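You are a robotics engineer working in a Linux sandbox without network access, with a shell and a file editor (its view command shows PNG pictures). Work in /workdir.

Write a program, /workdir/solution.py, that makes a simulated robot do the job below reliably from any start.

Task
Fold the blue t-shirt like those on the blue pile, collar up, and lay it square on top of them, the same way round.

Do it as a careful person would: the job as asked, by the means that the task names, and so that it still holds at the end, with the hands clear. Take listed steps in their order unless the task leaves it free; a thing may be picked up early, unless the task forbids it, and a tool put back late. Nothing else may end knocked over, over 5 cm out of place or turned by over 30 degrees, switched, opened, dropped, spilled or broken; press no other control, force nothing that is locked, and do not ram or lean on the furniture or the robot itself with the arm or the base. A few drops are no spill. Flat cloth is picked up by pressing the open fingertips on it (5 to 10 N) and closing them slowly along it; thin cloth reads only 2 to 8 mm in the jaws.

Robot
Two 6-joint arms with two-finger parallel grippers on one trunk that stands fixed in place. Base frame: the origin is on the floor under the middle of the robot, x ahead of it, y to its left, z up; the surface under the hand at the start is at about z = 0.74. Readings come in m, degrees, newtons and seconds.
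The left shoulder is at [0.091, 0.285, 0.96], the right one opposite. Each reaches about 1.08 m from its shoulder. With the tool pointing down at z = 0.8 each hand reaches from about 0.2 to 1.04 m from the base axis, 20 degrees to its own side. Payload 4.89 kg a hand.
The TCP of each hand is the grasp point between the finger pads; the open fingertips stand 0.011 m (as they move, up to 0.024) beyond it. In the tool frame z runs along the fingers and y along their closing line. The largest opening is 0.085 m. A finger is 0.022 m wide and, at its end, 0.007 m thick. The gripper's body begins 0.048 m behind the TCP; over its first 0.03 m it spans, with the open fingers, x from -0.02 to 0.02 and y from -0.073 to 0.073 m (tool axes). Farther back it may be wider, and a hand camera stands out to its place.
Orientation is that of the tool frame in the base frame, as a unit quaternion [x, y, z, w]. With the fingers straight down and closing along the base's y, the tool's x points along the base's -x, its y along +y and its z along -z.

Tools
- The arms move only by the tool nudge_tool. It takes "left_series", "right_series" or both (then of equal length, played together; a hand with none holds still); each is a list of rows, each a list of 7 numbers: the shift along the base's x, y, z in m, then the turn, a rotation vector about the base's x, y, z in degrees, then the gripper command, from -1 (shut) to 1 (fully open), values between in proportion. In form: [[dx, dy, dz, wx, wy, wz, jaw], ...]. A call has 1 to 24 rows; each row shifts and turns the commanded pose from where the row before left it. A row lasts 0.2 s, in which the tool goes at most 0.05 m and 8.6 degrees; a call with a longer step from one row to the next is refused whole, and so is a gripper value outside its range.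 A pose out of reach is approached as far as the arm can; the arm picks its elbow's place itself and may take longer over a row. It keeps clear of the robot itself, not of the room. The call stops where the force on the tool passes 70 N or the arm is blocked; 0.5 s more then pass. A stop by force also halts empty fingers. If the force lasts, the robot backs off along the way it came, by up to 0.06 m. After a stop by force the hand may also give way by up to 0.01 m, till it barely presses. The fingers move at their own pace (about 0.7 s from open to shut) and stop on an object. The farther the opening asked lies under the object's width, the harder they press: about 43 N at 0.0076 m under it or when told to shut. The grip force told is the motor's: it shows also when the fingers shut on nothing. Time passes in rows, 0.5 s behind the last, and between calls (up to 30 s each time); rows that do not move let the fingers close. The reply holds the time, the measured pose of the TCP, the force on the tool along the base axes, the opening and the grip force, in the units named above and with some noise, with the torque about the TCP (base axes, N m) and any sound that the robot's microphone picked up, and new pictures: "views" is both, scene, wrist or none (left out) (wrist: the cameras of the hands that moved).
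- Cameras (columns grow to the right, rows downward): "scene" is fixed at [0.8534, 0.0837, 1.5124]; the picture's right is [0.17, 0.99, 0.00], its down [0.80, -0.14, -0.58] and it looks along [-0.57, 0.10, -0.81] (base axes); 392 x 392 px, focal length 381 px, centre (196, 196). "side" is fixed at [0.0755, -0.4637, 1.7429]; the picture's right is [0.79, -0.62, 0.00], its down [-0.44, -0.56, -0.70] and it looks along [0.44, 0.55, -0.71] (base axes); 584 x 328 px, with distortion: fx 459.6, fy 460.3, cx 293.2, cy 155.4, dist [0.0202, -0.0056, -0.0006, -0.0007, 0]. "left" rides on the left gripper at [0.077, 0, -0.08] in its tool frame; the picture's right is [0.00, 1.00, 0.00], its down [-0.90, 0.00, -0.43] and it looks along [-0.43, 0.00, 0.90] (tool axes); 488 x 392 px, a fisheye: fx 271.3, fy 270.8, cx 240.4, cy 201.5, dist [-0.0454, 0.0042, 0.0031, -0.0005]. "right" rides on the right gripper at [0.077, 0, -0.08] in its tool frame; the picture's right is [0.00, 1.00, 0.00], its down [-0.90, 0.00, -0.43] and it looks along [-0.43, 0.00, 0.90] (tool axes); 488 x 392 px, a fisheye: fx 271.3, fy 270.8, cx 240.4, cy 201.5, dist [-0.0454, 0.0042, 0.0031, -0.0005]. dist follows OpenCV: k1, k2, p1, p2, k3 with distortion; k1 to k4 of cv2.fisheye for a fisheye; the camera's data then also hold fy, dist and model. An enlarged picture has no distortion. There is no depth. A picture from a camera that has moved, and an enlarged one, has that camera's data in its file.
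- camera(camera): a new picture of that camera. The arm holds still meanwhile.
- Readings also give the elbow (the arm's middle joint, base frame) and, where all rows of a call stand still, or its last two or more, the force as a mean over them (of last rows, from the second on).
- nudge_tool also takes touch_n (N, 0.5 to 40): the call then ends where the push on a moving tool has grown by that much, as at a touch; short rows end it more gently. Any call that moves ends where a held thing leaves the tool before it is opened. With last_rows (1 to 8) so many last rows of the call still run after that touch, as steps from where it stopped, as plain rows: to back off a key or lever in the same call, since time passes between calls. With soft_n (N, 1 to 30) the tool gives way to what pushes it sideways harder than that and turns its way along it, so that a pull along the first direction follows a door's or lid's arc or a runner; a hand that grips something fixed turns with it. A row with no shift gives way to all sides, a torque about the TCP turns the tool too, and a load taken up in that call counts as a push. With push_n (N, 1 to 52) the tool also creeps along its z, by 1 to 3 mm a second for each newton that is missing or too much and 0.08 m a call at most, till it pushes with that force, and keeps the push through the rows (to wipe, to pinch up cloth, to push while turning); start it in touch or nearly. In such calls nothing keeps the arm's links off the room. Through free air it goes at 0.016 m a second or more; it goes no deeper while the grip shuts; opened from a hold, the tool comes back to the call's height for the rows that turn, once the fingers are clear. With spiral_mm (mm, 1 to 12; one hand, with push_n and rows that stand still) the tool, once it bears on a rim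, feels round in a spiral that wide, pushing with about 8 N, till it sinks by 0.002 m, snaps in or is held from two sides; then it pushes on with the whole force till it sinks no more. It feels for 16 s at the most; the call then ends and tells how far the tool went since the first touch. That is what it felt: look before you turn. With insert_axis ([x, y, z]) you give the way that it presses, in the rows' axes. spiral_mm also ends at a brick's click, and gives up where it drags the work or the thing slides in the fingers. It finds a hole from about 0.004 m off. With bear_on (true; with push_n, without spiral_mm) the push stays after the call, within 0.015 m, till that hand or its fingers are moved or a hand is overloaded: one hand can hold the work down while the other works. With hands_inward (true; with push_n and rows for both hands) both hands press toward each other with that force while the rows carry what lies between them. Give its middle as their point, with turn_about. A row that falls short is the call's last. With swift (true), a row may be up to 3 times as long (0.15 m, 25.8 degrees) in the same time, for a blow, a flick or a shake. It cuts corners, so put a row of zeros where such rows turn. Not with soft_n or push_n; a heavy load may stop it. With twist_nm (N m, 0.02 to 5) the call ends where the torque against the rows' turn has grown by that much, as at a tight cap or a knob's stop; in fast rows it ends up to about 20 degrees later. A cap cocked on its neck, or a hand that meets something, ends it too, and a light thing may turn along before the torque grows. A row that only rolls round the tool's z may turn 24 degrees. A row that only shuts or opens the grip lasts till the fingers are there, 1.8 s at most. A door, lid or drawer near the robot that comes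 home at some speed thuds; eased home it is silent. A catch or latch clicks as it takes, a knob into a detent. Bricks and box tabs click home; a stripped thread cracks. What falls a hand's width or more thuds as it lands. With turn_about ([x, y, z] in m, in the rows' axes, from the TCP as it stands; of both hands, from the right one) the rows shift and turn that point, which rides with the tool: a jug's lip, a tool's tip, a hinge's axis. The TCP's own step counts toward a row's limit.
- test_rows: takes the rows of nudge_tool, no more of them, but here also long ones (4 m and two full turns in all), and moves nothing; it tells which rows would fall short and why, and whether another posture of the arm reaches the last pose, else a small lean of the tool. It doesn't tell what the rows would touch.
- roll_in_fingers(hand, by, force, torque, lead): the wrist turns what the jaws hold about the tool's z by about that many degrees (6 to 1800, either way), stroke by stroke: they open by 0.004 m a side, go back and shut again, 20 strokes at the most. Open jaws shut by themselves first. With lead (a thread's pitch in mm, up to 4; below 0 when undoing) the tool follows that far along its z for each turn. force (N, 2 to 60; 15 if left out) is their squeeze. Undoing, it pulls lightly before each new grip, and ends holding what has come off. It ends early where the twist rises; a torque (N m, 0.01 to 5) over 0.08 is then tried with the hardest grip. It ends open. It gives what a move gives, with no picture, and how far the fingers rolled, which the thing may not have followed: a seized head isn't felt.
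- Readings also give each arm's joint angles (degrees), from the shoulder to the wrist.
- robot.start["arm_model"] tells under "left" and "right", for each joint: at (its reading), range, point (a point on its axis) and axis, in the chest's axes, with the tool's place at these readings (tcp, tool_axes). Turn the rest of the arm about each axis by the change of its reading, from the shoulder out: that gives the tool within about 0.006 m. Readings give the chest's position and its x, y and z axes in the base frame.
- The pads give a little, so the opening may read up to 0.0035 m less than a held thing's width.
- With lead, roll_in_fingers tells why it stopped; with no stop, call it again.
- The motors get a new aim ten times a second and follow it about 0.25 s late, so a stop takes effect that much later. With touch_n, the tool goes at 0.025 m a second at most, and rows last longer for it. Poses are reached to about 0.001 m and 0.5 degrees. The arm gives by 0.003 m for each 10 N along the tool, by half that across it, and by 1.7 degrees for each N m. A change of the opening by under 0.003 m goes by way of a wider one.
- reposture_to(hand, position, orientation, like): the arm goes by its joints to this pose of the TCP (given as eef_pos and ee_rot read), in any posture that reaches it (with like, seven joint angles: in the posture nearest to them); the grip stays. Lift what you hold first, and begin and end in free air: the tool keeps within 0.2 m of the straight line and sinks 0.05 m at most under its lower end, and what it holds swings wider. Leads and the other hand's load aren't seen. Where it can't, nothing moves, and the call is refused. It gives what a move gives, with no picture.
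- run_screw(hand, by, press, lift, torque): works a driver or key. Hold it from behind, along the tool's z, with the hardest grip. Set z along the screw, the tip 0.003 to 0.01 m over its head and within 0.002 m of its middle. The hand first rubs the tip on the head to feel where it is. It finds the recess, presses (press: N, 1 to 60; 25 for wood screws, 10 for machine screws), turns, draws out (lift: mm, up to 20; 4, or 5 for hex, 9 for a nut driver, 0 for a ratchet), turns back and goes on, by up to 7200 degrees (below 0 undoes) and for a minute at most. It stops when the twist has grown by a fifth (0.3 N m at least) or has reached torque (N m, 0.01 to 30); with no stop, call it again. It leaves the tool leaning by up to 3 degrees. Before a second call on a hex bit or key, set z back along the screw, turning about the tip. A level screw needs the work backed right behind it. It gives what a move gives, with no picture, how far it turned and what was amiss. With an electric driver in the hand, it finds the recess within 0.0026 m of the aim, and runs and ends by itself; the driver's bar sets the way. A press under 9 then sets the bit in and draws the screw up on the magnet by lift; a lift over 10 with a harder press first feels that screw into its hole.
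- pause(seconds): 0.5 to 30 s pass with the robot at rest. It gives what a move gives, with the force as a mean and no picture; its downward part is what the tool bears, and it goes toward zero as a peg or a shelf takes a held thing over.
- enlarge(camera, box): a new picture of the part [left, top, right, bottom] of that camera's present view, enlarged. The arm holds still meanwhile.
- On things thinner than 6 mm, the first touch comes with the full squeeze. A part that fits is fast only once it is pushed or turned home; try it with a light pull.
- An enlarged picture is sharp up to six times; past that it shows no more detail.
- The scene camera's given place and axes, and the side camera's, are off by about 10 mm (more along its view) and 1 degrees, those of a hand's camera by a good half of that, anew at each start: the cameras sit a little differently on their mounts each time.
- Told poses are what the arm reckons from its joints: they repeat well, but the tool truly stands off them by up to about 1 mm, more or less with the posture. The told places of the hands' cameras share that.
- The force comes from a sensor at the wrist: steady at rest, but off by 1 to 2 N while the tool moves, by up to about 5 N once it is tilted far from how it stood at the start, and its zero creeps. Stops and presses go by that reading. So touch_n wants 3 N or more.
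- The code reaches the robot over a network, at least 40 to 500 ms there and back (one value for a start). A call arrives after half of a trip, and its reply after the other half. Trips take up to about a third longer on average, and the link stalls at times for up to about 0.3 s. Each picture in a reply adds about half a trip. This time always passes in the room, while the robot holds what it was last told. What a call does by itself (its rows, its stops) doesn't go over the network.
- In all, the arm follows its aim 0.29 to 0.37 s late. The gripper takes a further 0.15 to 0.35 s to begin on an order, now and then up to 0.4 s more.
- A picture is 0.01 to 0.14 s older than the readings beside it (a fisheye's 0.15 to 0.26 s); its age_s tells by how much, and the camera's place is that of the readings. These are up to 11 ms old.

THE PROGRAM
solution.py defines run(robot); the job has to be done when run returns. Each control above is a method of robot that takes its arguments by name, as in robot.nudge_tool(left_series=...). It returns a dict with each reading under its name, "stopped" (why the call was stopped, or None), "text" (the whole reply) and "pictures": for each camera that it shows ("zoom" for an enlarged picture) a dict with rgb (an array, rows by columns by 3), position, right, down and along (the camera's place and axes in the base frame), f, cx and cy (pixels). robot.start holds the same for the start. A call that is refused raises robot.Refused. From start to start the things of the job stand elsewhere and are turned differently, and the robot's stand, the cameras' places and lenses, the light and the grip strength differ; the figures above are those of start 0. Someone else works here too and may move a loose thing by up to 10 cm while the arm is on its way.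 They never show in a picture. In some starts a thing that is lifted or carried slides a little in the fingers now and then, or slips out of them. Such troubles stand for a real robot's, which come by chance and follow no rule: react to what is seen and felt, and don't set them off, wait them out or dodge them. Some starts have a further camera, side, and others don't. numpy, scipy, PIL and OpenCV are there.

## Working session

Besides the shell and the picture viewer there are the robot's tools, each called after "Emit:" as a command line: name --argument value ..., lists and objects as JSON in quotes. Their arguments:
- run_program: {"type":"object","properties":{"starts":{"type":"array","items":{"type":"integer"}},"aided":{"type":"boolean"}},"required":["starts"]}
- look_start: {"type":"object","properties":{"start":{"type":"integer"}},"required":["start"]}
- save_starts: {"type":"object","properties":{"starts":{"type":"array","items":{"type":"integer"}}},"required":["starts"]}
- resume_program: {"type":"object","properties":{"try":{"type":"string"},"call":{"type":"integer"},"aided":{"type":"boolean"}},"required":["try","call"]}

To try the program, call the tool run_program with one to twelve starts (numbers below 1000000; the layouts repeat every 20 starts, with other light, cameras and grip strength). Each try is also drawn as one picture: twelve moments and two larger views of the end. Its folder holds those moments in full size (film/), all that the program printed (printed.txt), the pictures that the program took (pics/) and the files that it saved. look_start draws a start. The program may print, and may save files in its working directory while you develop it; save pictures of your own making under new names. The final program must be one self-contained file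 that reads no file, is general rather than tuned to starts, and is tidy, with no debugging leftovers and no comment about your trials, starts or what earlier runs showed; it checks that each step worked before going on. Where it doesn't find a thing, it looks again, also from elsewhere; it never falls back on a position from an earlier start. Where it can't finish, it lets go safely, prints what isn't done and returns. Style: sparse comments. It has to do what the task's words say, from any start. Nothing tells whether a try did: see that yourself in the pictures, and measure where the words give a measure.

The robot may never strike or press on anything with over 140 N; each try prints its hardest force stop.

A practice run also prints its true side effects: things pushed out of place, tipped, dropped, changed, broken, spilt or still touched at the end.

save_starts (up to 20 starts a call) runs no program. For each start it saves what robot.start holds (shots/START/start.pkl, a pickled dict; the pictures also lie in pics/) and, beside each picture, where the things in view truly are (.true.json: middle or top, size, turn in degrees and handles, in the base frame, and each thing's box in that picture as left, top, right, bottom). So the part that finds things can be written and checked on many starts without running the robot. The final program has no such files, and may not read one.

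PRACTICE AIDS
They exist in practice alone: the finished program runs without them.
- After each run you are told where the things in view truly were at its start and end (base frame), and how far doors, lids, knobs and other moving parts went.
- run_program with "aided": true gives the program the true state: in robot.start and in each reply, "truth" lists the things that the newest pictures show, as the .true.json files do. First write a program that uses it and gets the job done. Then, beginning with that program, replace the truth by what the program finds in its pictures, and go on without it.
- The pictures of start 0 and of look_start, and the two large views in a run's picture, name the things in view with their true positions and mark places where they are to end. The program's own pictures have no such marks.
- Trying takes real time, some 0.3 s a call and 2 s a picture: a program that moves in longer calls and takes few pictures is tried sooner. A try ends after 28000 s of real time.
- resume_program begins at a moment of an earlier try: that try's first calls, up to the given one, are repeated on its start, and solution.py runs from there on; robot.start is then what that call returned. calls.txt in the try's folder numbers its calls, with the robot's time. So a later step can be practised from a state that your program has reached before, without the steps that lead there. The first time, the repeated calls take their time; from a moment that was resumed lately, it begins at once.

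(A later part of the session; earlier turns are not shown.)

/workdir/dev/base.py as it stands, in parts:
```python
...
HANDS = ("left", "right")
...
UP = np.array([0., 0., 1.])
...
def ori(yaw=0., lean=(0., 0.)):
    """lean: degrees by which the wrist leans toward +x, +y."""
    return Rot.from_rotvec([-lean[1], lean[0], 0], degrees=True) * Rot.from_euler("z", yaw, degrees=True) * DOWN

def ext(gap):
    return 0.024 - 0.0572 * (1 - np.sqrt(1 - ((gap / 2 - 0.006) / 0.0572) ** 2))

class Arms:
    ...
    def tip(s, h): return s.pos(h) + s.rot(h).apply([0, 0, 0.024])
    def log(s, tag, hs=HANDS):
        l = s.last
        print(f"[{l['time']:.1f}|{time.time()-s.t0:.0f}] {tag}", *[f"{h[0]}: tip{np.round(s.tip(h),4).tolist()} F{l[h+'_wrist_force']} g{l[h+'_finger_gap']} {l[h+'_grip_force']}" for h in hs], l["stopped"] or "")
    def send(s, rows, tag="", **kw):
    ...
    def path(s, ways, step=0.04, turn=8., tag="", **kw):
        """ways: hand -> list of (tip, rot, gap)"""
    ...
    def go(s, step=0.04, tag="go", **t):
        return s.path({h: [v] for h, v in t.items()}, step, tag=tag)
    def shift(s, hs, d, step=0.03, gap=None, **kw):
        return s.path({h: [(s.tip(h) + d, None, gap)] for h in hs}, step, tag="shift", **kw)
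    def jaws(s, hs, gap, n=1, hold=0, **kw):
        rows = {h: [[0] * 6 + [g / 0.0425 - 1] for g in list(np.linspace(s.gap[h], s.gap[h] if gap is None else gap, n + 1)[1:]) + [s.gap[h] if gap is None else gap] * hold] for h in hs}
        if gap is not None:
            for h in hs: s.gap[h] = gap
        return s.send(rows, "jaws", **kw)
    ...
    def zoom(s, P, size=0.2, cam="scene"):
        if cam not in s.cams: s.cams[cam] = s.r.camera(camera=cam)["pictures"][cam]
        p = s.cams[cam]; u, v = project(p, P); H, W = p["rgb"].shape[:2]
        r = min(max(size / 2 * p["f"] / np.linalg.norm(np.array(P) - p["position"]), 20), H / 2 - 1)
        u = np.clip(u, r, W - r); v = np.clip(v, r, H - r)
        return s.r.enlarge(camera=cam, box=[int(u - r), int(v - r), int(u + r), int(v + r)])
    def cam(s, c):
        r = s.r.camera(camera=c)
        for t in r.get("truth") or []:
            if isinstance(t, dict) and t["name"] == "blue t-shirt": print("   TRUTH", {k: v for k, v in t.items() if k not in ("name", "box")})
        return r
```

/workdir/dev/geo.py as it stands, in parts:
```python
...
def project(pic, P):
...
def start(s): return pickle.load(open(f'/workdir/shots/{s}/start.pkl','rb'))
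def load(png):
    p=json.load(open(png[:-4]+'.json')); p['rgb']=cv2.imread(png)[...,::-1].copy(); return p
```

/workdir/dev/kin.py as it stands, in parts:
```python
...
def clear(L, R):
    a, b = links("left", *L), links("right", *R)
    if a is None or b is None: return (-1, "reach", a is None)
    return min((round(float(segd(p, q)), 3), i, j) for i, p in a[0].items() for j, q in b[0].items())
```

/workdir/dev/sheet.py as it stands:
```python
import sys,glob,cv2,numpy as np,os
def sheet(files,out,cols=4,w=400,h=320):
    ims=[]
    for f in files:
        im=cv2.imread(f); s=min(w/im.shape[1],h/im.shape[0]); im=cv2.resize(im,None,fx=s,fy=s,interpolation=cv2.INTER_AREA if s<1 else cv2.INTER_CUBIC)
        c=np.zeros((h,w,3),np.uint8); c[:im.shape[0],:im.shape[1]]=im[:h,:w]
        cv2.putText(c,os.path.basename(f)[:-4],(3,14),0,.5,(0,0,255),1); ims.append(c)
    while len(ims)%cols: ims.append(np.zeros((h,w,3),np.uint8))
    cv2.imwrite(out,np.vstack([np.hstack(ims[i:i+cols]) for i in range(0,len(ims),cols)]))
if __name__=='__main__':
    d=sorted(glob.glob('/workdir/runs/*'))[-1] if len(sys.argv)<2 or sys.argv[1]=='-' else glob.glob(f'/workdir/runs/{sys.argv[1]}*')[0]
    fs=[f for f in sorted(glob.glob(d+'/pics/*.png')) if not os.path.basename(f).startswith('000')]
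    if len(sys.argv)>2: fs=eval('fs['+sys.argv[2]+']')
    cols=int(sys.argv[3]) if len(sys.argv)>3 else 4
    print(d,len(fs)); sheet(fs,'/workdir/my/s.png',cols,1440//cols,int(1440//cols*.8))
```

View /workdir/my/s.png

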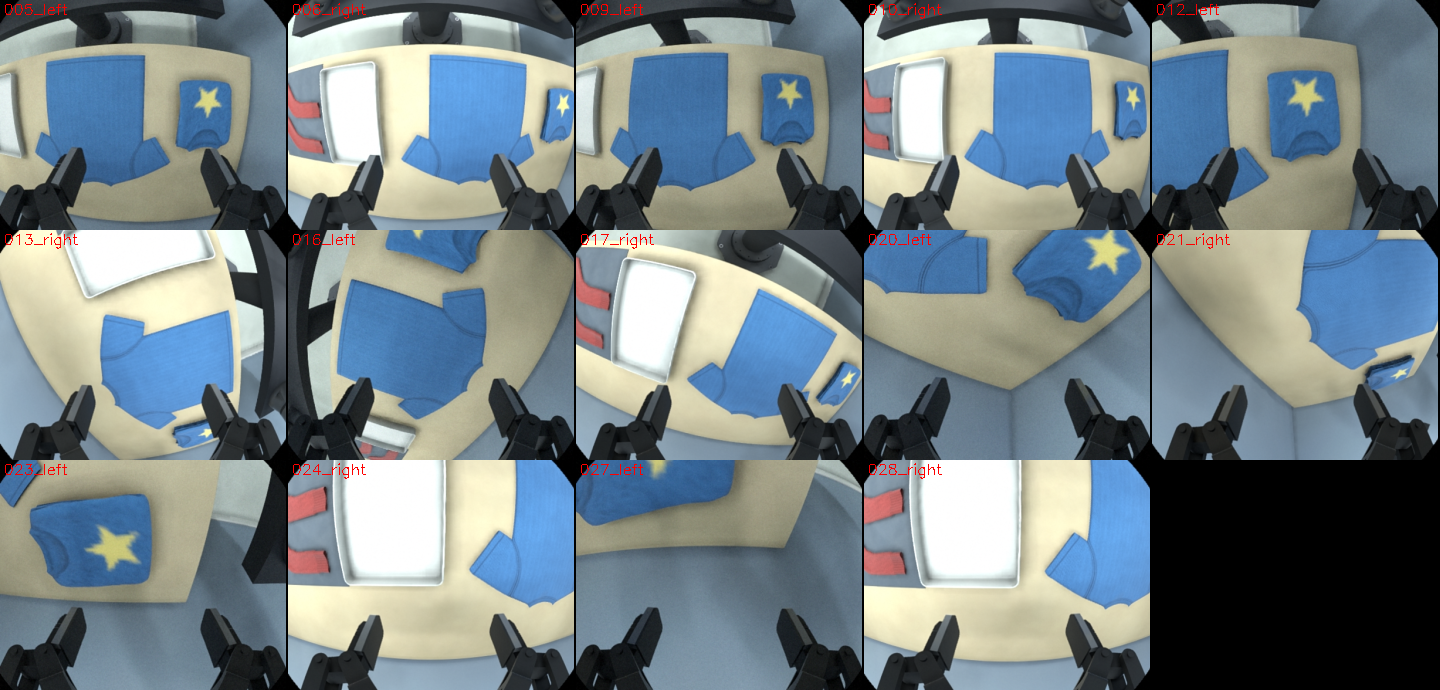

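```bash
cd /workdir/dev; python3 -c "
from geo import *
ims=[]
for n in ['020_left','021_right']:
    p=load(f'../runs/004_start0/pics/{n}.png')
    C=np.array(p['position']); az0=np.arctan2(0.69-C[1],0.98-C[0])
    az=az0+np.radians(np.linspace(8,-8,321)); el=np.radians(np.linspace(5,-40,300))
    A,E=np.meshgrid(az,el); P=C+np.stack([np.cos(A)*np.cos(E),np.sin(A)*np.cos(E),np.sin(E)],-1)
    uv=project(p,P).astype(np.float32)-.5
    im=cv2.remap(p['rgb'],uv[...,0],uv[...,1],cv2.INTER_LINEAR).astype(float)
    t=(im[...,0]>im[...,2]+5); first=np.where(t.any(0),t.argmax(0),999); c=np.where(first==first.min())[0].mean(); r=first.min()
    g=im[r-90:r-30].mean((0,2)); g=cv2.GaussianBlur(g[None],(0,0),2)[0]; d=np.abs(np.gradient(g)); k=d[60:260].argmax()+60; k2=g[60:260].argmin()+60
    print(n,C,'table az',np.degrees(az[int(c)]),'wall az',np.degrees(az[k]),np.degrees(az[k2]),'corner',C[:2]+(C[2]-.74)/np.tan(-el[r])*np.array([np.cos(az[int(c)]),np.sin(az[int(c)])]))
for s,cam in [(7,'scene'),(9,'scene'),(13,'scene'),(12,'side'),(0,'side'),(10,'side'),(7,'side'),(11,'side')]:
    p=start(s)['pictures'][cam]; tr=[t for t in json.load(open(f'../shots/{s}/pics/000_right.true.json'))['things'] if 'tray' in t['name']][0]['centre']
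    C=np.array(p['position']); az0=np.arctan2(tr[1]+.975-C[1],tr[0]+.48-C[0])
    az=az0+np.radians(np.linspace(8,-8,321)); el=np.radians(np.linspace(-5,-50,300))
    A,E=np.meshgrid(az,el); P=C+np.stack([np.cos(A)*np.cos(E),np.sin(A)*np.cos(E),np.sin(E)],-1)
    uv=project(p,P).astype(np.float32)-.5
    im=cv2.remap(p['rgb'],uv[...,0],uv[...,1],cv2.INTER_LINEAR).astype(float)
    t=(im[...,0]>im[...,2]+3); t=cv2.morphologyEx(t.astype(np.uint8),cv2.MORPH_OPEN,np.ones((5,5)))>0; first=np.where(t.any(0),t.argmax(0),999); c=np.where(first==first.min())[0].mean(); r=first.min()
    g=im[r-40:r-10].mean((0,2)); g=cv2.GaussianBlur(g[None],(0,0),2)[0]; d=np.abs(np.gradient(g)); k=d[100:220].argmax()+100; k2=g[100:220].argmin()+100
    print(s,C,'table az %.2f wall az %.2f %.2f'%(np.degrees(az[int(c)]),np.degrees(az[k]),np.degrees(az[k2])),'corner-tray',C[:2]+(C[2]-.74)/np.tan(-el[r])*np.array([np.cos(az[int(c)]),np.sin(az[int(c)])])-tr[:2])
"
```

```text
020_left [0.5078 0.3342 1.0112] table az 36.89781575574538 wall az 36.24781575574538 37.39781575574538 corner [0.98044387 0.68904288]
021_right [ 0.7168 -0.1087  1.0112] table az 73.31111388473012 wall az 71.61111388473012 71.96111388473011 corner [0.95399607 0.68247321]
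7 [ 0.2077 -0.3169  1.5239] table az 54.01 wall az 53.91 54.21 corner-tray [0.43552761 1.00154465]
9 [ 0.0703 -0.5477  1.3204] table az 53.52 wall az 53.12 52.92 corner-tray [0.45502994 0.96634419]
13 [ 0.1486 -0.617   1.3379] table az 57.48 wall az 59.48 59.78 corner-tray [0.48199198 0.99679744]
12 [ 0.086 -0.513  1.758] table az 52.33 wall az 51.43 51.98 corner-tray [0.45153303 0.95778197]
0 [ 0.0755 -0.4637  1.7429] table az 51.55 wall az 51.35 51.15 corner-tray [0.46773438 0.9451479 ]
10 [ 0.2905 -0.7272  1.3556] table az 66.14 wall az 65.24 65.49 corner-tray [0.47543651 0.98024885]
7 [-0.045  -0.727   2.0988] table az 52.94 wall az 52.74 56.44 corner-tray [0.49969959 0.97498374]
11 [ 0.2471 -0.3782  1.5283] table az 54.15 wall az 53.75 57.05 corner-tray [0.48030483 0.95247016]
```

```bash
cd /workdir; python3 -c "
import cv2,numpy as np
d='runs/003_start0/pics/'
L=[cv2.imread(d+n+'.png')[150:270,180:310] for n in ['005_left','006_left','007_left']]+[cv2.imread(d+'013_zoom.png')[60:200,110:262]]
print(cv2.imread(d+'013_zoom.png').shape)
cv2.imwrite('my/t.png',np.hstack([cv2.resize(x,(360,332),interpolation=cv2.INTER_CUBIC) for x in L]))"
```

```text
(392, 392, 3)
```

View /workdir/my/t.png

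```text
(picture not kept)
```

```bash
cd /workdir; cat > dev/f1.py <<'EOF'

def frame(O, yaw, s=1):
    c, sn = np.cos(np.radians(yaw)), np.sin(np.radians(yaw))
    W = lambda u, v, z: np.array([O[0] + c * u - sn * v * s, O[1] + sn * u + c * v * s, 0.74 + z])
    R = lambda y, lx, ly: Rot.from_euler("z", yaw, degrees=True) * ori(y * s, (lx, ly * s))
    return W, R

def pinch(a, grips, f=6, out=0.012, z0=0.007, n=6, views="wrist"):
    """grips: hand -> (inner finger point, outward normal, bite, rot)"""
    a.path({h: [(P + N * (b + out) / 2 + UP * 0.07, R, b + out), (P + N * (b + out) / 2 + UP * z0, None, None)] for h, (P, N, b, R) in grips.items()})
    a.jaws(list(grips), None, 6, push_n=f)
    a.path({h: [(a.tip(h) - N * (b + out) / 2 * k / n, None, (b + out) * (1 - k / n)) for k in list(range(1, n + 1)) + [n, n]] for h, (P, N, b, R) in grips.items()}, push_n=f, tag="pinch", views=views)

def side_fold(a, O, yaw, s, fold=0.090):
    W, R = frame(O, yaw, s)
    D = lambda *p: W(*p) - W(0, 0, 0)
    grips = {"right": (np.array([0.025, 0.1665]), 0., 0.03), "left": (np.array([0.3135, 0.2325]), 31., 0.022)}
    N = {h: np.array([-np.sin(np.radians(g[1])), np.cos(np.radians(g[1]))]) for h, g in grips.items()}
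    I = {h: g[0] - N[h] * g[2] for h, g in grips.items()}
    pinch(a, {h: (W(*I[h], 0), D(*N[h], 0), g[2], R(g[1], *(2 * N[h]))) for h, g in grips.items()})
    ways = {h: [] for h in HANDS}
    for t in np.linspace(0, 1, 15)[1:]:
        for h, g in grips.items():
            r = I[h][1] - fold
            v = fold + r * np.cos(np.pi * t) + 0.008 * t
            z = r * 0.75 * np.sin(np.pi * t) ** 1.2 + 0.014 * t + 0.002
            ways[h].append((W(I[h][0], v, z), R(g[1] * (1 - 2 * t), 0, 2 - 42 * t), 0.))
    print(min(clear(l[:2], r[:2]) for l, r in zip(ways["left"], ways["right"])))
    a.path(ways, views="wrist")
    a.jaws(HANDS, 0.012, 1)
    a.path({h: [(a.tip(h) + D(0, -0.035, 0.0), None, None), (a.tip(h) + D(0, -0.05, 0.06), None, None)] for h in HANDS}, 0.02)

def hem_fold(a, O, yaw, drag=0.06):
    W, R = frame(O, yaw, 1)
    D = lambda *p: W(*p) - W(0, 0, 0)
    b = 0.03
    S = {"left": 1, "right": -1}
    pinch(a, {h: (W(b, 0.07 * s, 0), D(-1, 0, 0), b, R(-90 * s, -4, 3 * s)) for h, s in S.items()}, z0=0.01)
    ways = {h: [(W(b - drag * k, 0.07 * s, 0.01), None, 0.) for k in (.3, .7, 1)] for h, s in S.items()}
    fold = 0.2175
    for t in np.linspace(0, 1, 21)[1:]:
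        for h, s in S.items():
            r = fold - b
            u = fold - drag - r * np.cos(np.pi * t) - 0.012 * t
            z = r * 0.8 * np.sin(np.pi * t) ** 1.3 + 0.018 * t + 0.01
            ways[h].append((W(u, 0.07 * s, z), R(-90 * s, -4 + 36 * t, 3 * s), 0.))
    print(min(clear(l[:2], r[:2]) for l, r in zip(ways["left"][3:], ways["right"][3:])))
    a.path({h: w[:13] for h, w in ways.items()}, views="wrist")
    a.path({h: w[13:] for h, w in ways.items()}, views="wrist")
    a.jaws(HANDS, 0.016, 1)
    a.path({h: [(a.tip(h) + D(0.035, 0, 0.0), R(-90 * s, 20, 3 * s), None), (a.tip(h) + D(0.04, 0, 0.06), R(-90 * s, 10, 3 * s), None)] for h, s in S.items()}, 0.02)

def look(a, P):
    a.go(left=([P[0] - 0.0, P[1] + 0.12, 1.03], ori(0, (10, 3)), 0.085), right=([P[0] - 0.06, P[1] - 0.2, 1.03], ori(0, (10, -8)), 0.085))
    r = a.cam("left"); a.zoom([P[0], P[1], 0.75], 0.55)
    return [t for t in r["truth"] if t["name"] == "blue t-shirt"][0]
EOF
cat > dev/e4.py <<'EOF'

def run(robot):
    a = Arms(robot)
    O = np.array([0.3165, 0.1425])
    a.go(left=([0.63, 0.1, 0.92], None, None), right=([0.36, -0.1, 0.92], None, None))
    side_fold(a, O, -0.85, -1)
    t = look(a, [0.55, 0.14])
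    a.go(left=([0.63, 0.35, 0.92], None, None), right=([0.36, 0.1, 0.92], None, None))
    side_fold(a, O + np.array(t["own_corners"][1][:2]) - [0.319, 0.309], -0.85, 1)
    t = look(a, [0.55, 0.14])
    c = sorted(t["corners"])[:2]
    hem_fold(a, np.mean(c, 0)[:2], -0.85)
    t = look(a, [0.58, 0.14])
EOF
cat dev/base.py dev/kin.py dev/f1.py dev/e4.py > solution.py
```

```text
(no output)
```

Emit:
run_program --starts '[0]' --aided true

```text
start 0: the program ran to its end; ended at 77 s after 30 calls; force stops 0; side effects: none; picture: runs/005_start0/film.png
truly, at the start (base frame, m): blue t-shirt middle [0.548, 0.139, 0.742], its own corners (two of the hem, then the upper outer ends) [[0.314, -0.024, 0.742], [0.319, 0.309, 0.742], [0.666, 0.39, 0.743], [0.659, -0.115, 0.743]], the middle of its top edge [0.751, 0.136, 0.742], 100% lying open; folded blue t-shirt middle [0.497, 0.495, 0.771], turned -88.0 degrees; folded blue t-shirt middle [0.507, 0.5, 0.75], turned -91.0 degrees; white order tray middle [0.5, -0.285, 0.76], turned -90.0 degrees
truly, at the end (base frame, m): blue t-shirt middle [0.578, 0.122, 0.753], its own corners (two of the hem, then the upper outer ends) [[0.682, 0.135, 0.746], [0.677, 0.166, 0.755], [0.595, 0.05, 0.758], [0.615, 0.169, 0.754]], the middle of its top edge [0.692, 0.1, 0.742], 27% lying open; folded blue t-shirt middle [0.497, 0.495, 0.771], turned -88.0 degrees; white order tray middle [0.5, -0.285, 0.76], turned -90.0 degrees; folded blue t-shirt middle [0.507, 0.5, 0.75], turned -91.0 degrees
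.8, -0.9, 5.8] g0.0339 0.2 
[39.0|189] pinch r: tip[0.343, 0.2762, 0.7417] F[-0.4, 2.2, 5.7] g0.0023 43.6 l: tip[0.6431, 0.3477, 0.7427] F[-0.7, -0.1, 6.1] g0.0051 4.3 
(0.098, 'upper', 'w2')
[43.2|223]  l: tip[0.6396, 0.1089, 0.7541] F[-1.5, 1.2, 2.5] g0.0027 42.3 r: tip[0.341, 0.1894, 0.7522] F[3.7, -0.4, 1.5] g0.0023 42.8 
[45.2|234] jaws l: tip[0.6399, 0.1092, 0.7545] F[-0.3, 0.1, 3.7] g0.0121 0.1 r: tip[0.3411, 0.1892, 0.7521] F[2.6, -0.8, 1.2] g0.0125 0.1 
[47.4|246]  l: tip[0.6392, 0.0592, 0.814] F[-0.3, 0.1, 0.0] g0.0121 0.0 r: tip[0.3398, 0.1391, 0.8123] F[3.9, 0.6, 0.0] g0.0125 0.0 
[50.3|248] go l: tip[0.5497, 0.2599, 1.0296] F[-1.3, -1.8, 0.0] g0.0846 0.1 r: tip[0.4904, -0.0592, 1.0293] F[1.2, -0.5, 0.6] g0.085 0.1 
   TRUTH {'centre': [0.547, 0.12, 0.747], 'corners': [[0.311, 0.067, 0.753], [0.733, 0.014, 0.751], [0.754, 0.172, 0.745], [0.328, 0.225, 0.744]], 'top_z': 0.769, 'own_corners': [[0.323, 0.139, 0.757], [0.328, 0.174, 0.755], [0.647, 0.045, 0.761], [0.67, 0.161, 0.758]], 'lies_open': 0.49, 'neck': [0.746, 0.09, 0.742]}
[55.3|255]  l: tip[0.3296, 0.216, 0.7503] F[0.6, -0.8, 0.3] g0.0421 0.1 r: tip[0.3271, 0.0753, 0.7506] F[0.2, -0.3, -0.8] g0.0425 0.1 
[57.6|267] jaws l: tip[0.3298, 0.2161, 0.7426] F[1.0, -0.3, 1.0] g0.0421 0.2 r: tip[0.3277, 0.0762, 0.7403] F[-0.6, -0.9, 7.1] g0.0429 1.1 
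[60.2|287] pinch l: tip[0.3506, 0.2147, 0.7438] F[-0.8, -1.4, 6.2] g0.0027 42.6 r: tip[0.3487, 0.0764, 0.7429] F[-1.5, 0.1, 6.2] g0.0062 9.0 
(0.071, 'tool', 'tool')
[64.2|316]  l: tip[0.4724, 0.2143, 0.9068] F[-1.4, -2.1, 0.9] g0.0027 42.6 r: tip[0.4698, 0.0722, 0.9059] F[-0.1, -0.3, 0.3] g0.0062 8.7 
[67.6|339]  l: tip[0.6539, 0.211, 0.768] F[-1.8, -2.2, 0.3] g0.0027 42.7 r: tip[0.6516, 0.0722, 0.7688] F[0.1, -1.2, 2.2] g0.0059 7.8 
[69.9|350] jaws l: tip[0.6537, 0.211, 0.7681] F[-1.9, -2.3, 0.7] g0.016 0.1 r: tip[0.6516, 0.072, 0.7685] F[-0.1, -1.5, 2.5] g0.016 0.1 
[72.2|359]  l: tip[0.6935, 0.2107, 0.8278] F[-0.9, -1.2, -0.2] g0.016 0.1 r: tip[0.6922, 0.0712, 0.828] F[0.1, -0.8, 0.0] g0.016 0.0 
[75.6|361] go l: tip[0.5798, 0.2598, 1.0303] F[-0.6, -1.7, 0.2] g0.085 0.2 r: tip[0.5193, -0.0601, 1.0303] F[0.3, -0.3, -0.6] g0.0846 0.0 
   TRUTH {'centre': [0.578, 0.122, 0.753], 'corners': [[0.483, 0.04, 0.762], [0.686, 0.027, 0.743], [0.668, 0.22, 0.751], [0.485, 0.204, 0.769]], 'top_z': 0.777, 'own_corners': [[0.682, 0.135, 0.746], [0.677, 0.166, 0.755], [0.595, 0.05, 0.758], [0.615, 0.169, 0.754]], 'lies_open': 0.27, 'neck': [0.692, 0.1, 0.742]}
```

```bash
cd /workdir; grep -E "pinch|^\(|TRUTH" runs/005*/printed.txt | cut -c1-330; python3 dev/sheet.py - : 5
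```

```text
[11.8|36] pinch r: tip[0.3403, 0.0061, 0.7418] F[-1.1, -1.7, 7.1] g0.0031 42.8 l: tip[0.6389, -0.0781, 0.743] F[-0.6, 0.0, 5.4] g0.0031 42.6 
(0.083, 'upper', 'w2')
   TRUTH {'centre': [0.547, 0.174, 0.744], 'corners': [[0.318, 0.306, 0.742], [0.314, 0.071, 0.743], [0.747, 0.059, 0.743], [0.666, 0.386, 0.742]], 'top_z': 0.762, 'own_corners': [[0.324, 0.15, 0.755], [0.318, 0.306, 0.742], [0.666, 0.386, 0.742], [0.664, 0.202, 0.759]], 'lies_open': 0.76, 'neck': [0.748, 0.131, 0.742]}
[39.0|189] pinch r: tip[0.343, 0.2762, 0.7417] F[-0.4, 2.2, 5.7] g0.0023 43.6 l: tip[0.6431, 0.3477, 0.7427] F[-0.7, -0.1, 6.1] g0.0051 4.3 
(0.098, 'upper', 'w2')
   TRUTH {'centre': [0.547, 0.12, 0.747], 'corners': [[0.311, 0.067, 0.753], [0.733, 0.014, 0.751], [0.754, 0.172, 0.745], [0.328, 0.225, 0.744]], 'top_z': 0.769, 'own_corners': [[0.323, 0.139, 0.757], [0.328, 0.174, 0.755], [0.647, 0.045, 0.761], [0.67, 0.161, 0.758]], 'lies_open': 0.49, 'neck': [0.746, 0.09, 0.742]}
[60.2|287] pinch l: tip[0.3506, 0.2147, 0.7438] F[-0.8, -1.4, 6.2] g0.0027 42.6 r: tip[0.3487, 0.0764, 0.7429] F[-1.5, 0.1, 6.2] g0.0062 9.0 
(0.071, 'tool', 'tool')
   TRUTH {'centre': [0.578, 0.122, 0.753], 'corners': [[0.483, 0.04, 0.762], [0.686, 0.027, 0.743], [0.668, 0.22, 0.751], [0.485, 0.204, 0.769]], 'top_z': 0.777, 'own_corners': [[0.682, 0.135, 0.746], [0.677, 0.166, 0.755], [0.595, 0.05, 0.758], [0.615, 0.169, 0.754]], 'lies_open': 0.27, 'neck': [0.692, 0.1, 0.742]}
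/workdir/runs/005_start0 20
```

View /workdir/my/s.png

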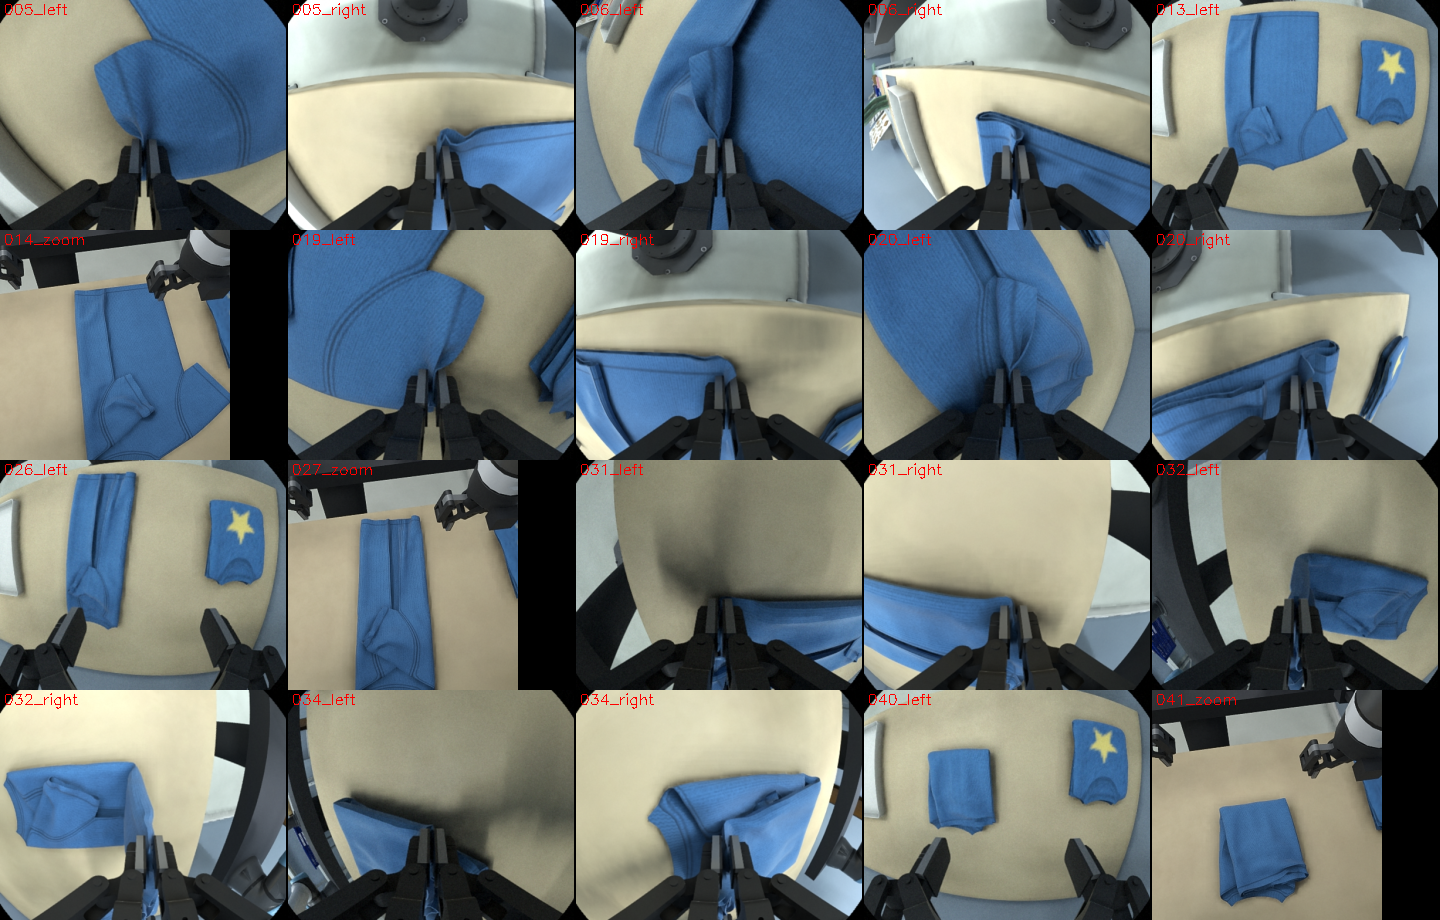

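```bash
cd /workdir; cat > dev/e5.py <<'EOF'

def at_finger(P, R, g, side):
    """nominal tip such that the inner tip edge of the finger on tool side `side` is at P"""
    return np.array(P) - R.apply([0, side * g / 2, ext(g) - 0.024])

def run(robot):
    a = Arms(robot)
    x, ye = 0.585, 0.207
    L = 58; R = ori(0, (0, L)); g = 0.07
    zf = 0.74 + 0.007 * np.sin(np.radians(L)) + 0.001
    a.go(left=(at_finger([x, ye + 0.02, 0.83], R, g, 1), R, g), right=([x - 0.02, 0.075, 0.83], ori(90, (0, -10)), 0.07))
    a.go(left=(at_finger([x, ye + 0.015, zf + 0.004], R, g, 1), R, g), right=([x - 0.02, 0.075, 0.755], None, None))
    a.shift(["left"], -UP * 0.012, 0.001, touch_n=3)
    a.shift(["left"], UP * 0.001)
    a.shift(["right"], -UP * 0.02, 0.002, touch_n=3)
    P = a.tip("left") + R.apply([0, g / 2, ext(g) - 0.024]); print(P)
    a.cam("left")
    a.shift(["left"], np.array([0, -0.03, 0]), 0.01, views="wrist")
    a.shift(["left"], np.array([0, -0.025, 0]), 0.01, views="wrist")
    P[1] -= 0.055
    w = []
    for k in np.linspace(0, 1, 7)[1:]:
        Rk = ori(0, (0, L - 8 * k)); gk = g * (1 - k)
        w.append((at_finger(P + UP * 0.004 * k, Rk, max(gk, 0.012), 1), Rk, gk))
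    a.path({"left": w + [w[-1]] * 2}, views="wrist")
    a.go(right=([0.33, 0.1, 0.85], ori(0, (-30, -20)), 0.085))
    T = a.tip("left")
    a.go(left=(T + [0, -0.02, 0.07], ori(0, (0, 35)), None)); a.cam("right")
    a.go(left=(T + [0, -0.06, 0.14], ori(0, (0, 10)), None)); a.cam("right")
    a.go(left=(T + [0, -0.0, 0.22], ori(0, (0, 0)), None), right=([0.33, 0.15, 0.87], ori(0, (-45, -35)), None)); a.cam("right"); a.cam("left"); a.zoom(a.tip("left") - UP * 0.08, 0.35); a.zoom(a.tip("left") - UP * 0.08, 0.35, "side")
    a.go(right=([0.33, -0.1, 0.9], ori(0), None))
    a.go(left=([0.497, 0.45, 0.98], ori(2, (0, -20)), None))
    a.go(left=([0.497, 0.57, 0.96], ori(2, (0, -25)), None)); a.zoom([0.5, 0.5, 0.85], 0.4, "side")
    for y, z, l in [(0.55, 0.92, -30), (0.50, 0.87, -45), (0.435, 0.805, -60)]:
        a.go(0.02, left=([0.497, y, z], ori(2, (0, l)), None)); a.cam("left")
    a.jaws(["left"], 0.03, 1, views="wrist")
    a.shift(["left"], np.array([0, -0.06, 0.0]), 0.02)
    a.go(left=([0.5, 0.47, 0.98], ori(0, (10, -5)), 0.085)); a.cam("left"); a.zoom([0.5, 0.5, 0.8], 0.35, "side")
EOF
cat dev/base.py dev/kin.py dev/f1.py dev/e5.py > solution.py
```

```text
(no output)
```

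Emit:
resume_program --try "runs/005_start0" --call 30 --aided true

```text
start 0: the program ran to its end; ended at 131 s after 36 calls; force stops 0; side effects: none; picture: runs/006_start0/film.png
truly, at the start (base frame, m): blue t-shirt middle [0.548, 0.139, 0.742], its own corners (two of the hem, then the upper outer ends) [[0.314, -0.024, 0.742], [0.319, 0.309, 0.742], [0.666, 0.39, 0.743], [0.659, -0.115, 0.743]], the middle of its top edge [0.751, 0.136, 0.742], 100% lying open; folded blue t-shirt middle [0.497, 0.495, 0.771], turned -88.0 degrees; folded blue t-shirt middle [0.507, 0.5, 0.75], turned -91.0 degrees; white order tray middle [0.5, -0.285, 0.76], turned -90.0 degrees
truly, at the end (base frame, m): blue t-shirt middle [0.484, 0.484, 0.801], its own corners (two of the hem, then the upper outer ends) [[0.572, 0.553, 0.784], [0.563, 0.455, 0.789], [0.502, 0.556, 0.816], [0.526, 0.438, 0.808]], the middle of its top edge [0.581, 0.52, 0.789], 25% lying open; folded blue t-shirt middle [0.497, 0.495, 0.771], turned -88.0 degrees; folded blue t-shirt middle [0.507, 0.5, 0.75], turned -91.0 degrees; white order tray middle [0.5, -0.285, 0.76], turned -90.0 degrees
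518, 0.222, 0.992]], 'top_z': 1.015, 'own_corners': [[0.678, 0.149, 0.826], [0.667, 0.166, 0.964], [0.598, 0.172, 0.854], [0.615, 0.165, 0.976]], 'lies_open': 0.11, 'neck': [0.684, 0.168, 0.892]}
   TRUTH {'centre': [0.58, 0.169, 0.921], 'corners': [[0.493, 0.129, 0.86], [0.666, 0.126, 0.834], [0.697, 0.203, 0.935], [0.518, 0.222, 0.992]], 'top_z': 1.015, 'own_corners': [[0.678, 0.15, 0.825], [0.667, 0.166, 0.964], [0.598, 0.172, 0.854], [0.615, 0.165, 0.976]], 'lies_open': 0.11, 'neck': [0.684, 0.169, 0.892]}
[111.0|174] go r: tip[0.3295, -0.1003, 0.9004] F[-0.5, 0.1, -0.8] g0.085 0.1 
[113.7|187] go l: tip[0.4966, 0.4505, 0.9798] F[-0.4, -0.6, 0.1] g0.007 37.7 
[115.5|196] go l: tip[0.4974, 0.5702, 0.9602] F[0.2, 0.1, -0.5] g0.007 37.0 
[117.7|208] go l: tip[0.4964, 0.5494, 0.9199] F[-0.7, 0.1, -0.1] g0.007 37.7 
   TRUTH {'centre': [0.49, 0.561, 0.866], 'corners': [[0.411, 0.576, 0.936], [0.413, 0.536, 0.865], [0.601, 0.537, 0.862], [0.571, 0.612, 0.808]], 'top_z': 0.958, 'own_corners': [[0.572, 0.552, 0.783], [0.567, 0.528, 0.892], [0.507, 0.602, 0.81], [0.527, 0.553, 0.921]], 'lies_open': 0.11, 'neck': [0.564, 0.544, 0.824]}
[120.1|224] go l: tip[0.4979, 0.5001, 0.8704] F[-0.6, 0.0, -0.3] g0.007 37.2 
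   TRUTH {'centre': [0.487, 0.535, 0.834], 'corners': [[0.432, 0.584, 0.802], [0.408, 0.501, 0.887], [0.589, 0.491, 0.838], [0.567, 0.616, 0.803]], 'top_z': 0.911, 'own_corners': [[0.572, 0.552, 0.783], [0.563, 0.487, 0.833], [0.504, 0.598, 0.798], [0.528, 0.503, 0.872]], 'lies_open': 0.16, 'neck': [0.564, 0.549, 0.797]}
[122.7|247] go l: tip[0.4963, 0.4354, 0.8052] F[0.6, 0.5, 0.3] g0.0066 36.3 
   TRUTH {'centre': [0.484, 0.487, 0.806], 'corners': [[0.41, 0.549, 0.792], [0.412, 0.41, 0.849], [0.579, 0.426, 0.811], [0.571, 0.59, 0.788]], 'top_z': 0.858, 'own_corners': [[0.572, 0.553, 0.784], [0.562, 0.456, 0.789], [0.502, 0.556, 0.816], [0.527, 0.439, 0.808]], 'lies_open': 0.23, 'neck': [0.582, 0.519, 0.789]}
[125.1|261] jaws l: tip[0.4963, 0.4357, 0.8043] F[-0.2, 0.3, -0.8] g0.03 0.0 
[126.9|270] shift l: tip[0.4963, 0.3755, 0.8044] F[-1.1, 0.4, 0.3] g0.03 0.1 
[129.5|275] go l: tip[0.4998, 0.4697, 0.9801] F[0.0, -1.0, -0.3] g0.0846 0.1 
   TRUTH {'centre': [0.484, 0.484, 0.801], 'corners': [[0.409, 0.547, 0.793], [0.402, 0.392, 0.808], [0.583, 0.396, 0.789], [0.57, 0.59, 0.788]], 'top_z': 0.827, 'own_corners': [[0.572, 0.553, 0.784], [0.563, 0.455, 0.789], [0.502, 0.556, 0.816], [0.526, 0.438, 0.808]], 'lies_open': 0.25, 'neck': [0.581, 0.52, 0.789]}
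```

```bash
cd /workdir; ls runs; head -12 runs/006*/printed.txt | cut -c1-200; python3 dev/sheet.py - : 5
```

```text
002_start0
003_start0
004_start0
005_start0
006_start0
[80.2|1] go l: tip[0.5856, 0.2015, 0.8558] F[0.4, -2.4, -1.0] g0.0706 0.1 r: tip[0.5655, 0.0751, 0.8304] F[0.9, -0.1, -0.1] g0.0698 0.1 
[81.7|3] go l: tip[0.585, 0.197, 0.7764] F[0.3, -1.8, -0.2] g0.0706 0.0 r: tip[0.5652, 0.0747, 0.7542] F[0.8, 0.0, 0.0] g0.0698 0.1 
[84.4|14] shift l: tip[0.5851, 0.1977, 0.7713] F[0.3, -4.2, 0.8] g0.0706 0.0 stopped in row 9 (left hand): the force on the tool changed by as much as was asked; the commanded pose now lies on the row
[85.6|19] shift l: tip[0.585, 0.1969, 0.7725] F[0.7, -2.8, 1.2] g0.0698 0.1 
[88.3|32] shift r: tip[0.5653, 0.0747, 0.7441] F[-0.1, -0.2, 1.5] g0.0698 0.5 stopped in row 9 (right hand): the force on the tool changed by as much as was asked; the commanded pose now lies on the r
[0.58504652 0.22229113 0.74708396]
   TRUTH {'centre': [0.578, 0.122, 0.751], 'corners': [[0.483, 0.039, 0.757], [0.685, 0.027, 0.745], [0.668, 0.219, 0.752], [0.485, 0.204, 0.758]], 'top_z': 0.777, 'own_corners': [[0.681, 0.134, 0.746
[90.5|47] shift l: tip[0.585, 0.1673, 0.7726] F[0.8, -0.8, 0.9] g0.0706 0.0 
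[92.3|59] shift l: tip[0.5851, 0.1424, 0.7728] F[0.9, -1.9, -0.9] g0.0706 0.1 
[95.1|78]  l: tip[0.5847, 0.1628, 0.7552] F[0.5, -4.7, 1.1] g0.0082 40.8 
[98.7|104] go r: tip[0.3297, 0.0994, 0.8496] F[2.5, 2.0, -1.9] g0.085 0.2 
[100.1|113] go l: tip[0.5845, 0.1437, 0.8254] F[0.4, -2.0, -1.0] g0.0082 39.8 
/workdir/runs/006_start0 20
```

View /workdir/my/s.png

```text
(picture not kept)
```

```bash
cd /workdir; cat >> dev/f1.py <<'EOF'

def at_finger(P, R, g, side):
    return np.array(P) - R.apply([0, side * g / 2, ext(g) - 0.024])
EOF
cat > dev/e6.py <<'EOF'

def run(robot):
    a = Arms(robot)
    xf, ye = 0.480, 0.207
    L = 52; R = ori(90, (-L, 0)); g = 0.06
    zf = 0.74 + 0.007 * np.sin(np.radians(L)) + 0.001
    RL = ori(0, (0, 58))
    a.go(left=(at_finger([xf + 0.115, ye + 0.06, 0.80], RL, .085, 1), RL, .085), right=(at_finger([xf - 0.02, 0.15, 0.83], R, g, 1), R, g))
    P = np.array([xf + 0.025, 0.15, zf])
    a.path({"right": [(at_finger([xf - 0.015, 0.15, zf], R, g, 1), R, g)]}, 0.03, views="wrist")
    a.path({"right": [(at_finger(P, R, g, 1), R, g)]}, 0.01, views="wrist")
    w = []
    for k in np.linspace(0, 1, 7)[1:]:
        Rk = ori(90, (-L + 5 * k, 0)); gk = g * (1 - k)
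        w.append((at_finger(P + UP * 0.001 * k, Rk, max(gk, 0.008), 1), Rk, gk))
    a.path({"right": w + [w[-1]] * 2}, views="wrist"); a.cam("left")
    T = a.tip("right")
    a.go(0.02, right=(T + [0.015, 0, 0.06], ori(90, (-42, 0)), None)); a.cam("left")
    a.go(0.02, right=(T + [0.04, 0, 0.11], ori(90, (-35, 0)), None)); a.cam("left"); a.cam("right")
    P = np.array([xf + 0.115, ye - 0.05, 0.749])
    a.path({"left": [(at_finger(P + [0, 0.08, 0], RL, .085, 1), RL, None), (at_finger(P + [0, 0.04, 0], RL, .085, 1), RL, None)]}, 0.02, views="wrist")
    a.path({"left": [(at_finger(P, RL, .085, 1), RL, None)]}, 0.01, views="wrist")
    a.path({"right": [(T + [0.015, 0, 0.06], ori(90, (-42, 0)), None), (T + [0.0, 0, 0.015], ori(90, (-50, 0)), None)]}, 0.02); a.cam("left"); a.zoom(P, 0.35)
    w = []
    for k in np.linspace(0, 1, 7)[1:]:
        Rk = ori(0, (0, 58)); gk = .085 * (1 - k)
        w.append((at_finger(P + UP * 0.012 * k, Rk, max(gk, 0.012), 1), Rk, gk))
    a.path({"left": w + [w[-1]] * 2}, views="wrist")
    a.jaws(["right"], 0.03, 1)
    a.path({"right": [(a.tip("right") + [-0.04, 0, 0.015], None, None), ([0.38, -0.05, 0.9], ori(0), 0.085)]})
    flip(a)
EOF
cat >> dev/f1.py <<'EOF'

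def flip(a):
    T = a.tip("left")
    a.path({"left": [(T + [0, -0.015, 0.06], ori(0, (0, 35)), None), (T + [0, -0.05, 0.12], ori(0, (0, 10)), None), (T + [0, -0.05, 0.21], ori(0, (0, 0)), None)]}, 0.03, views="wrist")
    a.zoom(a.tip("left") - UP * 0.08, 0.35); a.zoom(a.tip("left") - UP * 0.08, 0.35, "side")
    a.path({"left": [([0.497, 0.42, 0.98], ori(2, (0, -20)), None), ([0.497, 0.58, 0.97], ori(2, (0, -25)), None), ([0.497, 0.58, 0.91], ori(2, (0, -28)), None)]}, views="wrist"); a.zoom([0.5, 0.5, 0.85], 0.4, "side")
    a.path({"left": [([0.497, y, z], ori(2, (0, l)), None) for y, z, l in [(0.55, 0.89, -35), (0.50, 0.85, -50), (0.455, 0.80, -65)]]}, 0.02, views="wrist"); a.zoom([0.5, 0.5, 0.8], 0.35, "side")
    a.jaws(["left"], 0.03, 1)
    a.shift(["left"], np.array([0, -0.07, 0.0]), 0.02)
    a.go(left=([0.5, 0.47, 0.98], ori(0, (10, -5)), 0.085)); a.cam("left"); a.zoom([0.5, 0.5, 0.8], 0.35, "side")
EOF
cat dev/base.py dev/kin.py dev/f1.py dev/e6.py > solution.py
sed -i 's/^        print(f"\[{l/        LOG(f"[{l/; s/print("   TRUTH"/LOG("   TRUTH"/' dev/base.py
cat >> dev/base.py <<'EOF'

def LOG(*a):
    with open("log.txt", "a") as f: print(*a, file=f)
EOF
cat dev/base.py dev/kin.py dev/f1.py dev/e6.py > solution.py
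```

```text
(no output)
```

Emit:
resume_program --try "runs/005_start0" --call 30 --aided true

```text
start 0: the program ran to its end; ended at 132 s after 32 calls; force stops 0; side effects: tee pile was pushed out of place; picture: runs/007_start0/film.png
truly, at the start (base frame, m): blue t-shirt middle [0.548, 0.139, 0.742], its own corners (two of the hem, then the upper outer ends) [[0.314, -0.024, 0.742], [0.319, 0.309, 0.742], [0.666, 0.39, 0.743], [0.659, -0.115, 0.743]], the middle of its top edge [0.751, 0.136, 0.742], 100% lying open; folded blue t-shirt middle [0.497, 0.495, 0.771], turned -88.0 degrees; folded blue t-shirt middle [0.507, 0.5, 0.75], turned -91.0 degrees; white order tray middle [0.5, -0.285, 0.76], turned -90.0 degrees
truly, at the end (base frame, m): blue t-shirt middle [0.468, 0.431, 0.8], its own corners (two of the hem, then the upper outer ends) [[0.558, 0.437, 0.787], [0.562, 0.394, 0.787], [0.469, 0.503, 0.796], [0.51, 0.386, 0.802]], the middle of its top edge [0.565, 0.463, 0.787], 24% lying open; folded blue t-shirt middle [0.496, 0.437, 0.771], turned -86.0 degrees; folded blue t-shirt middle [0.508, 0.446, 0.75], turned -88.0 degrees; white order tray middle [0.5, -0.285, 0.76], turned -90.0 degrees
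```

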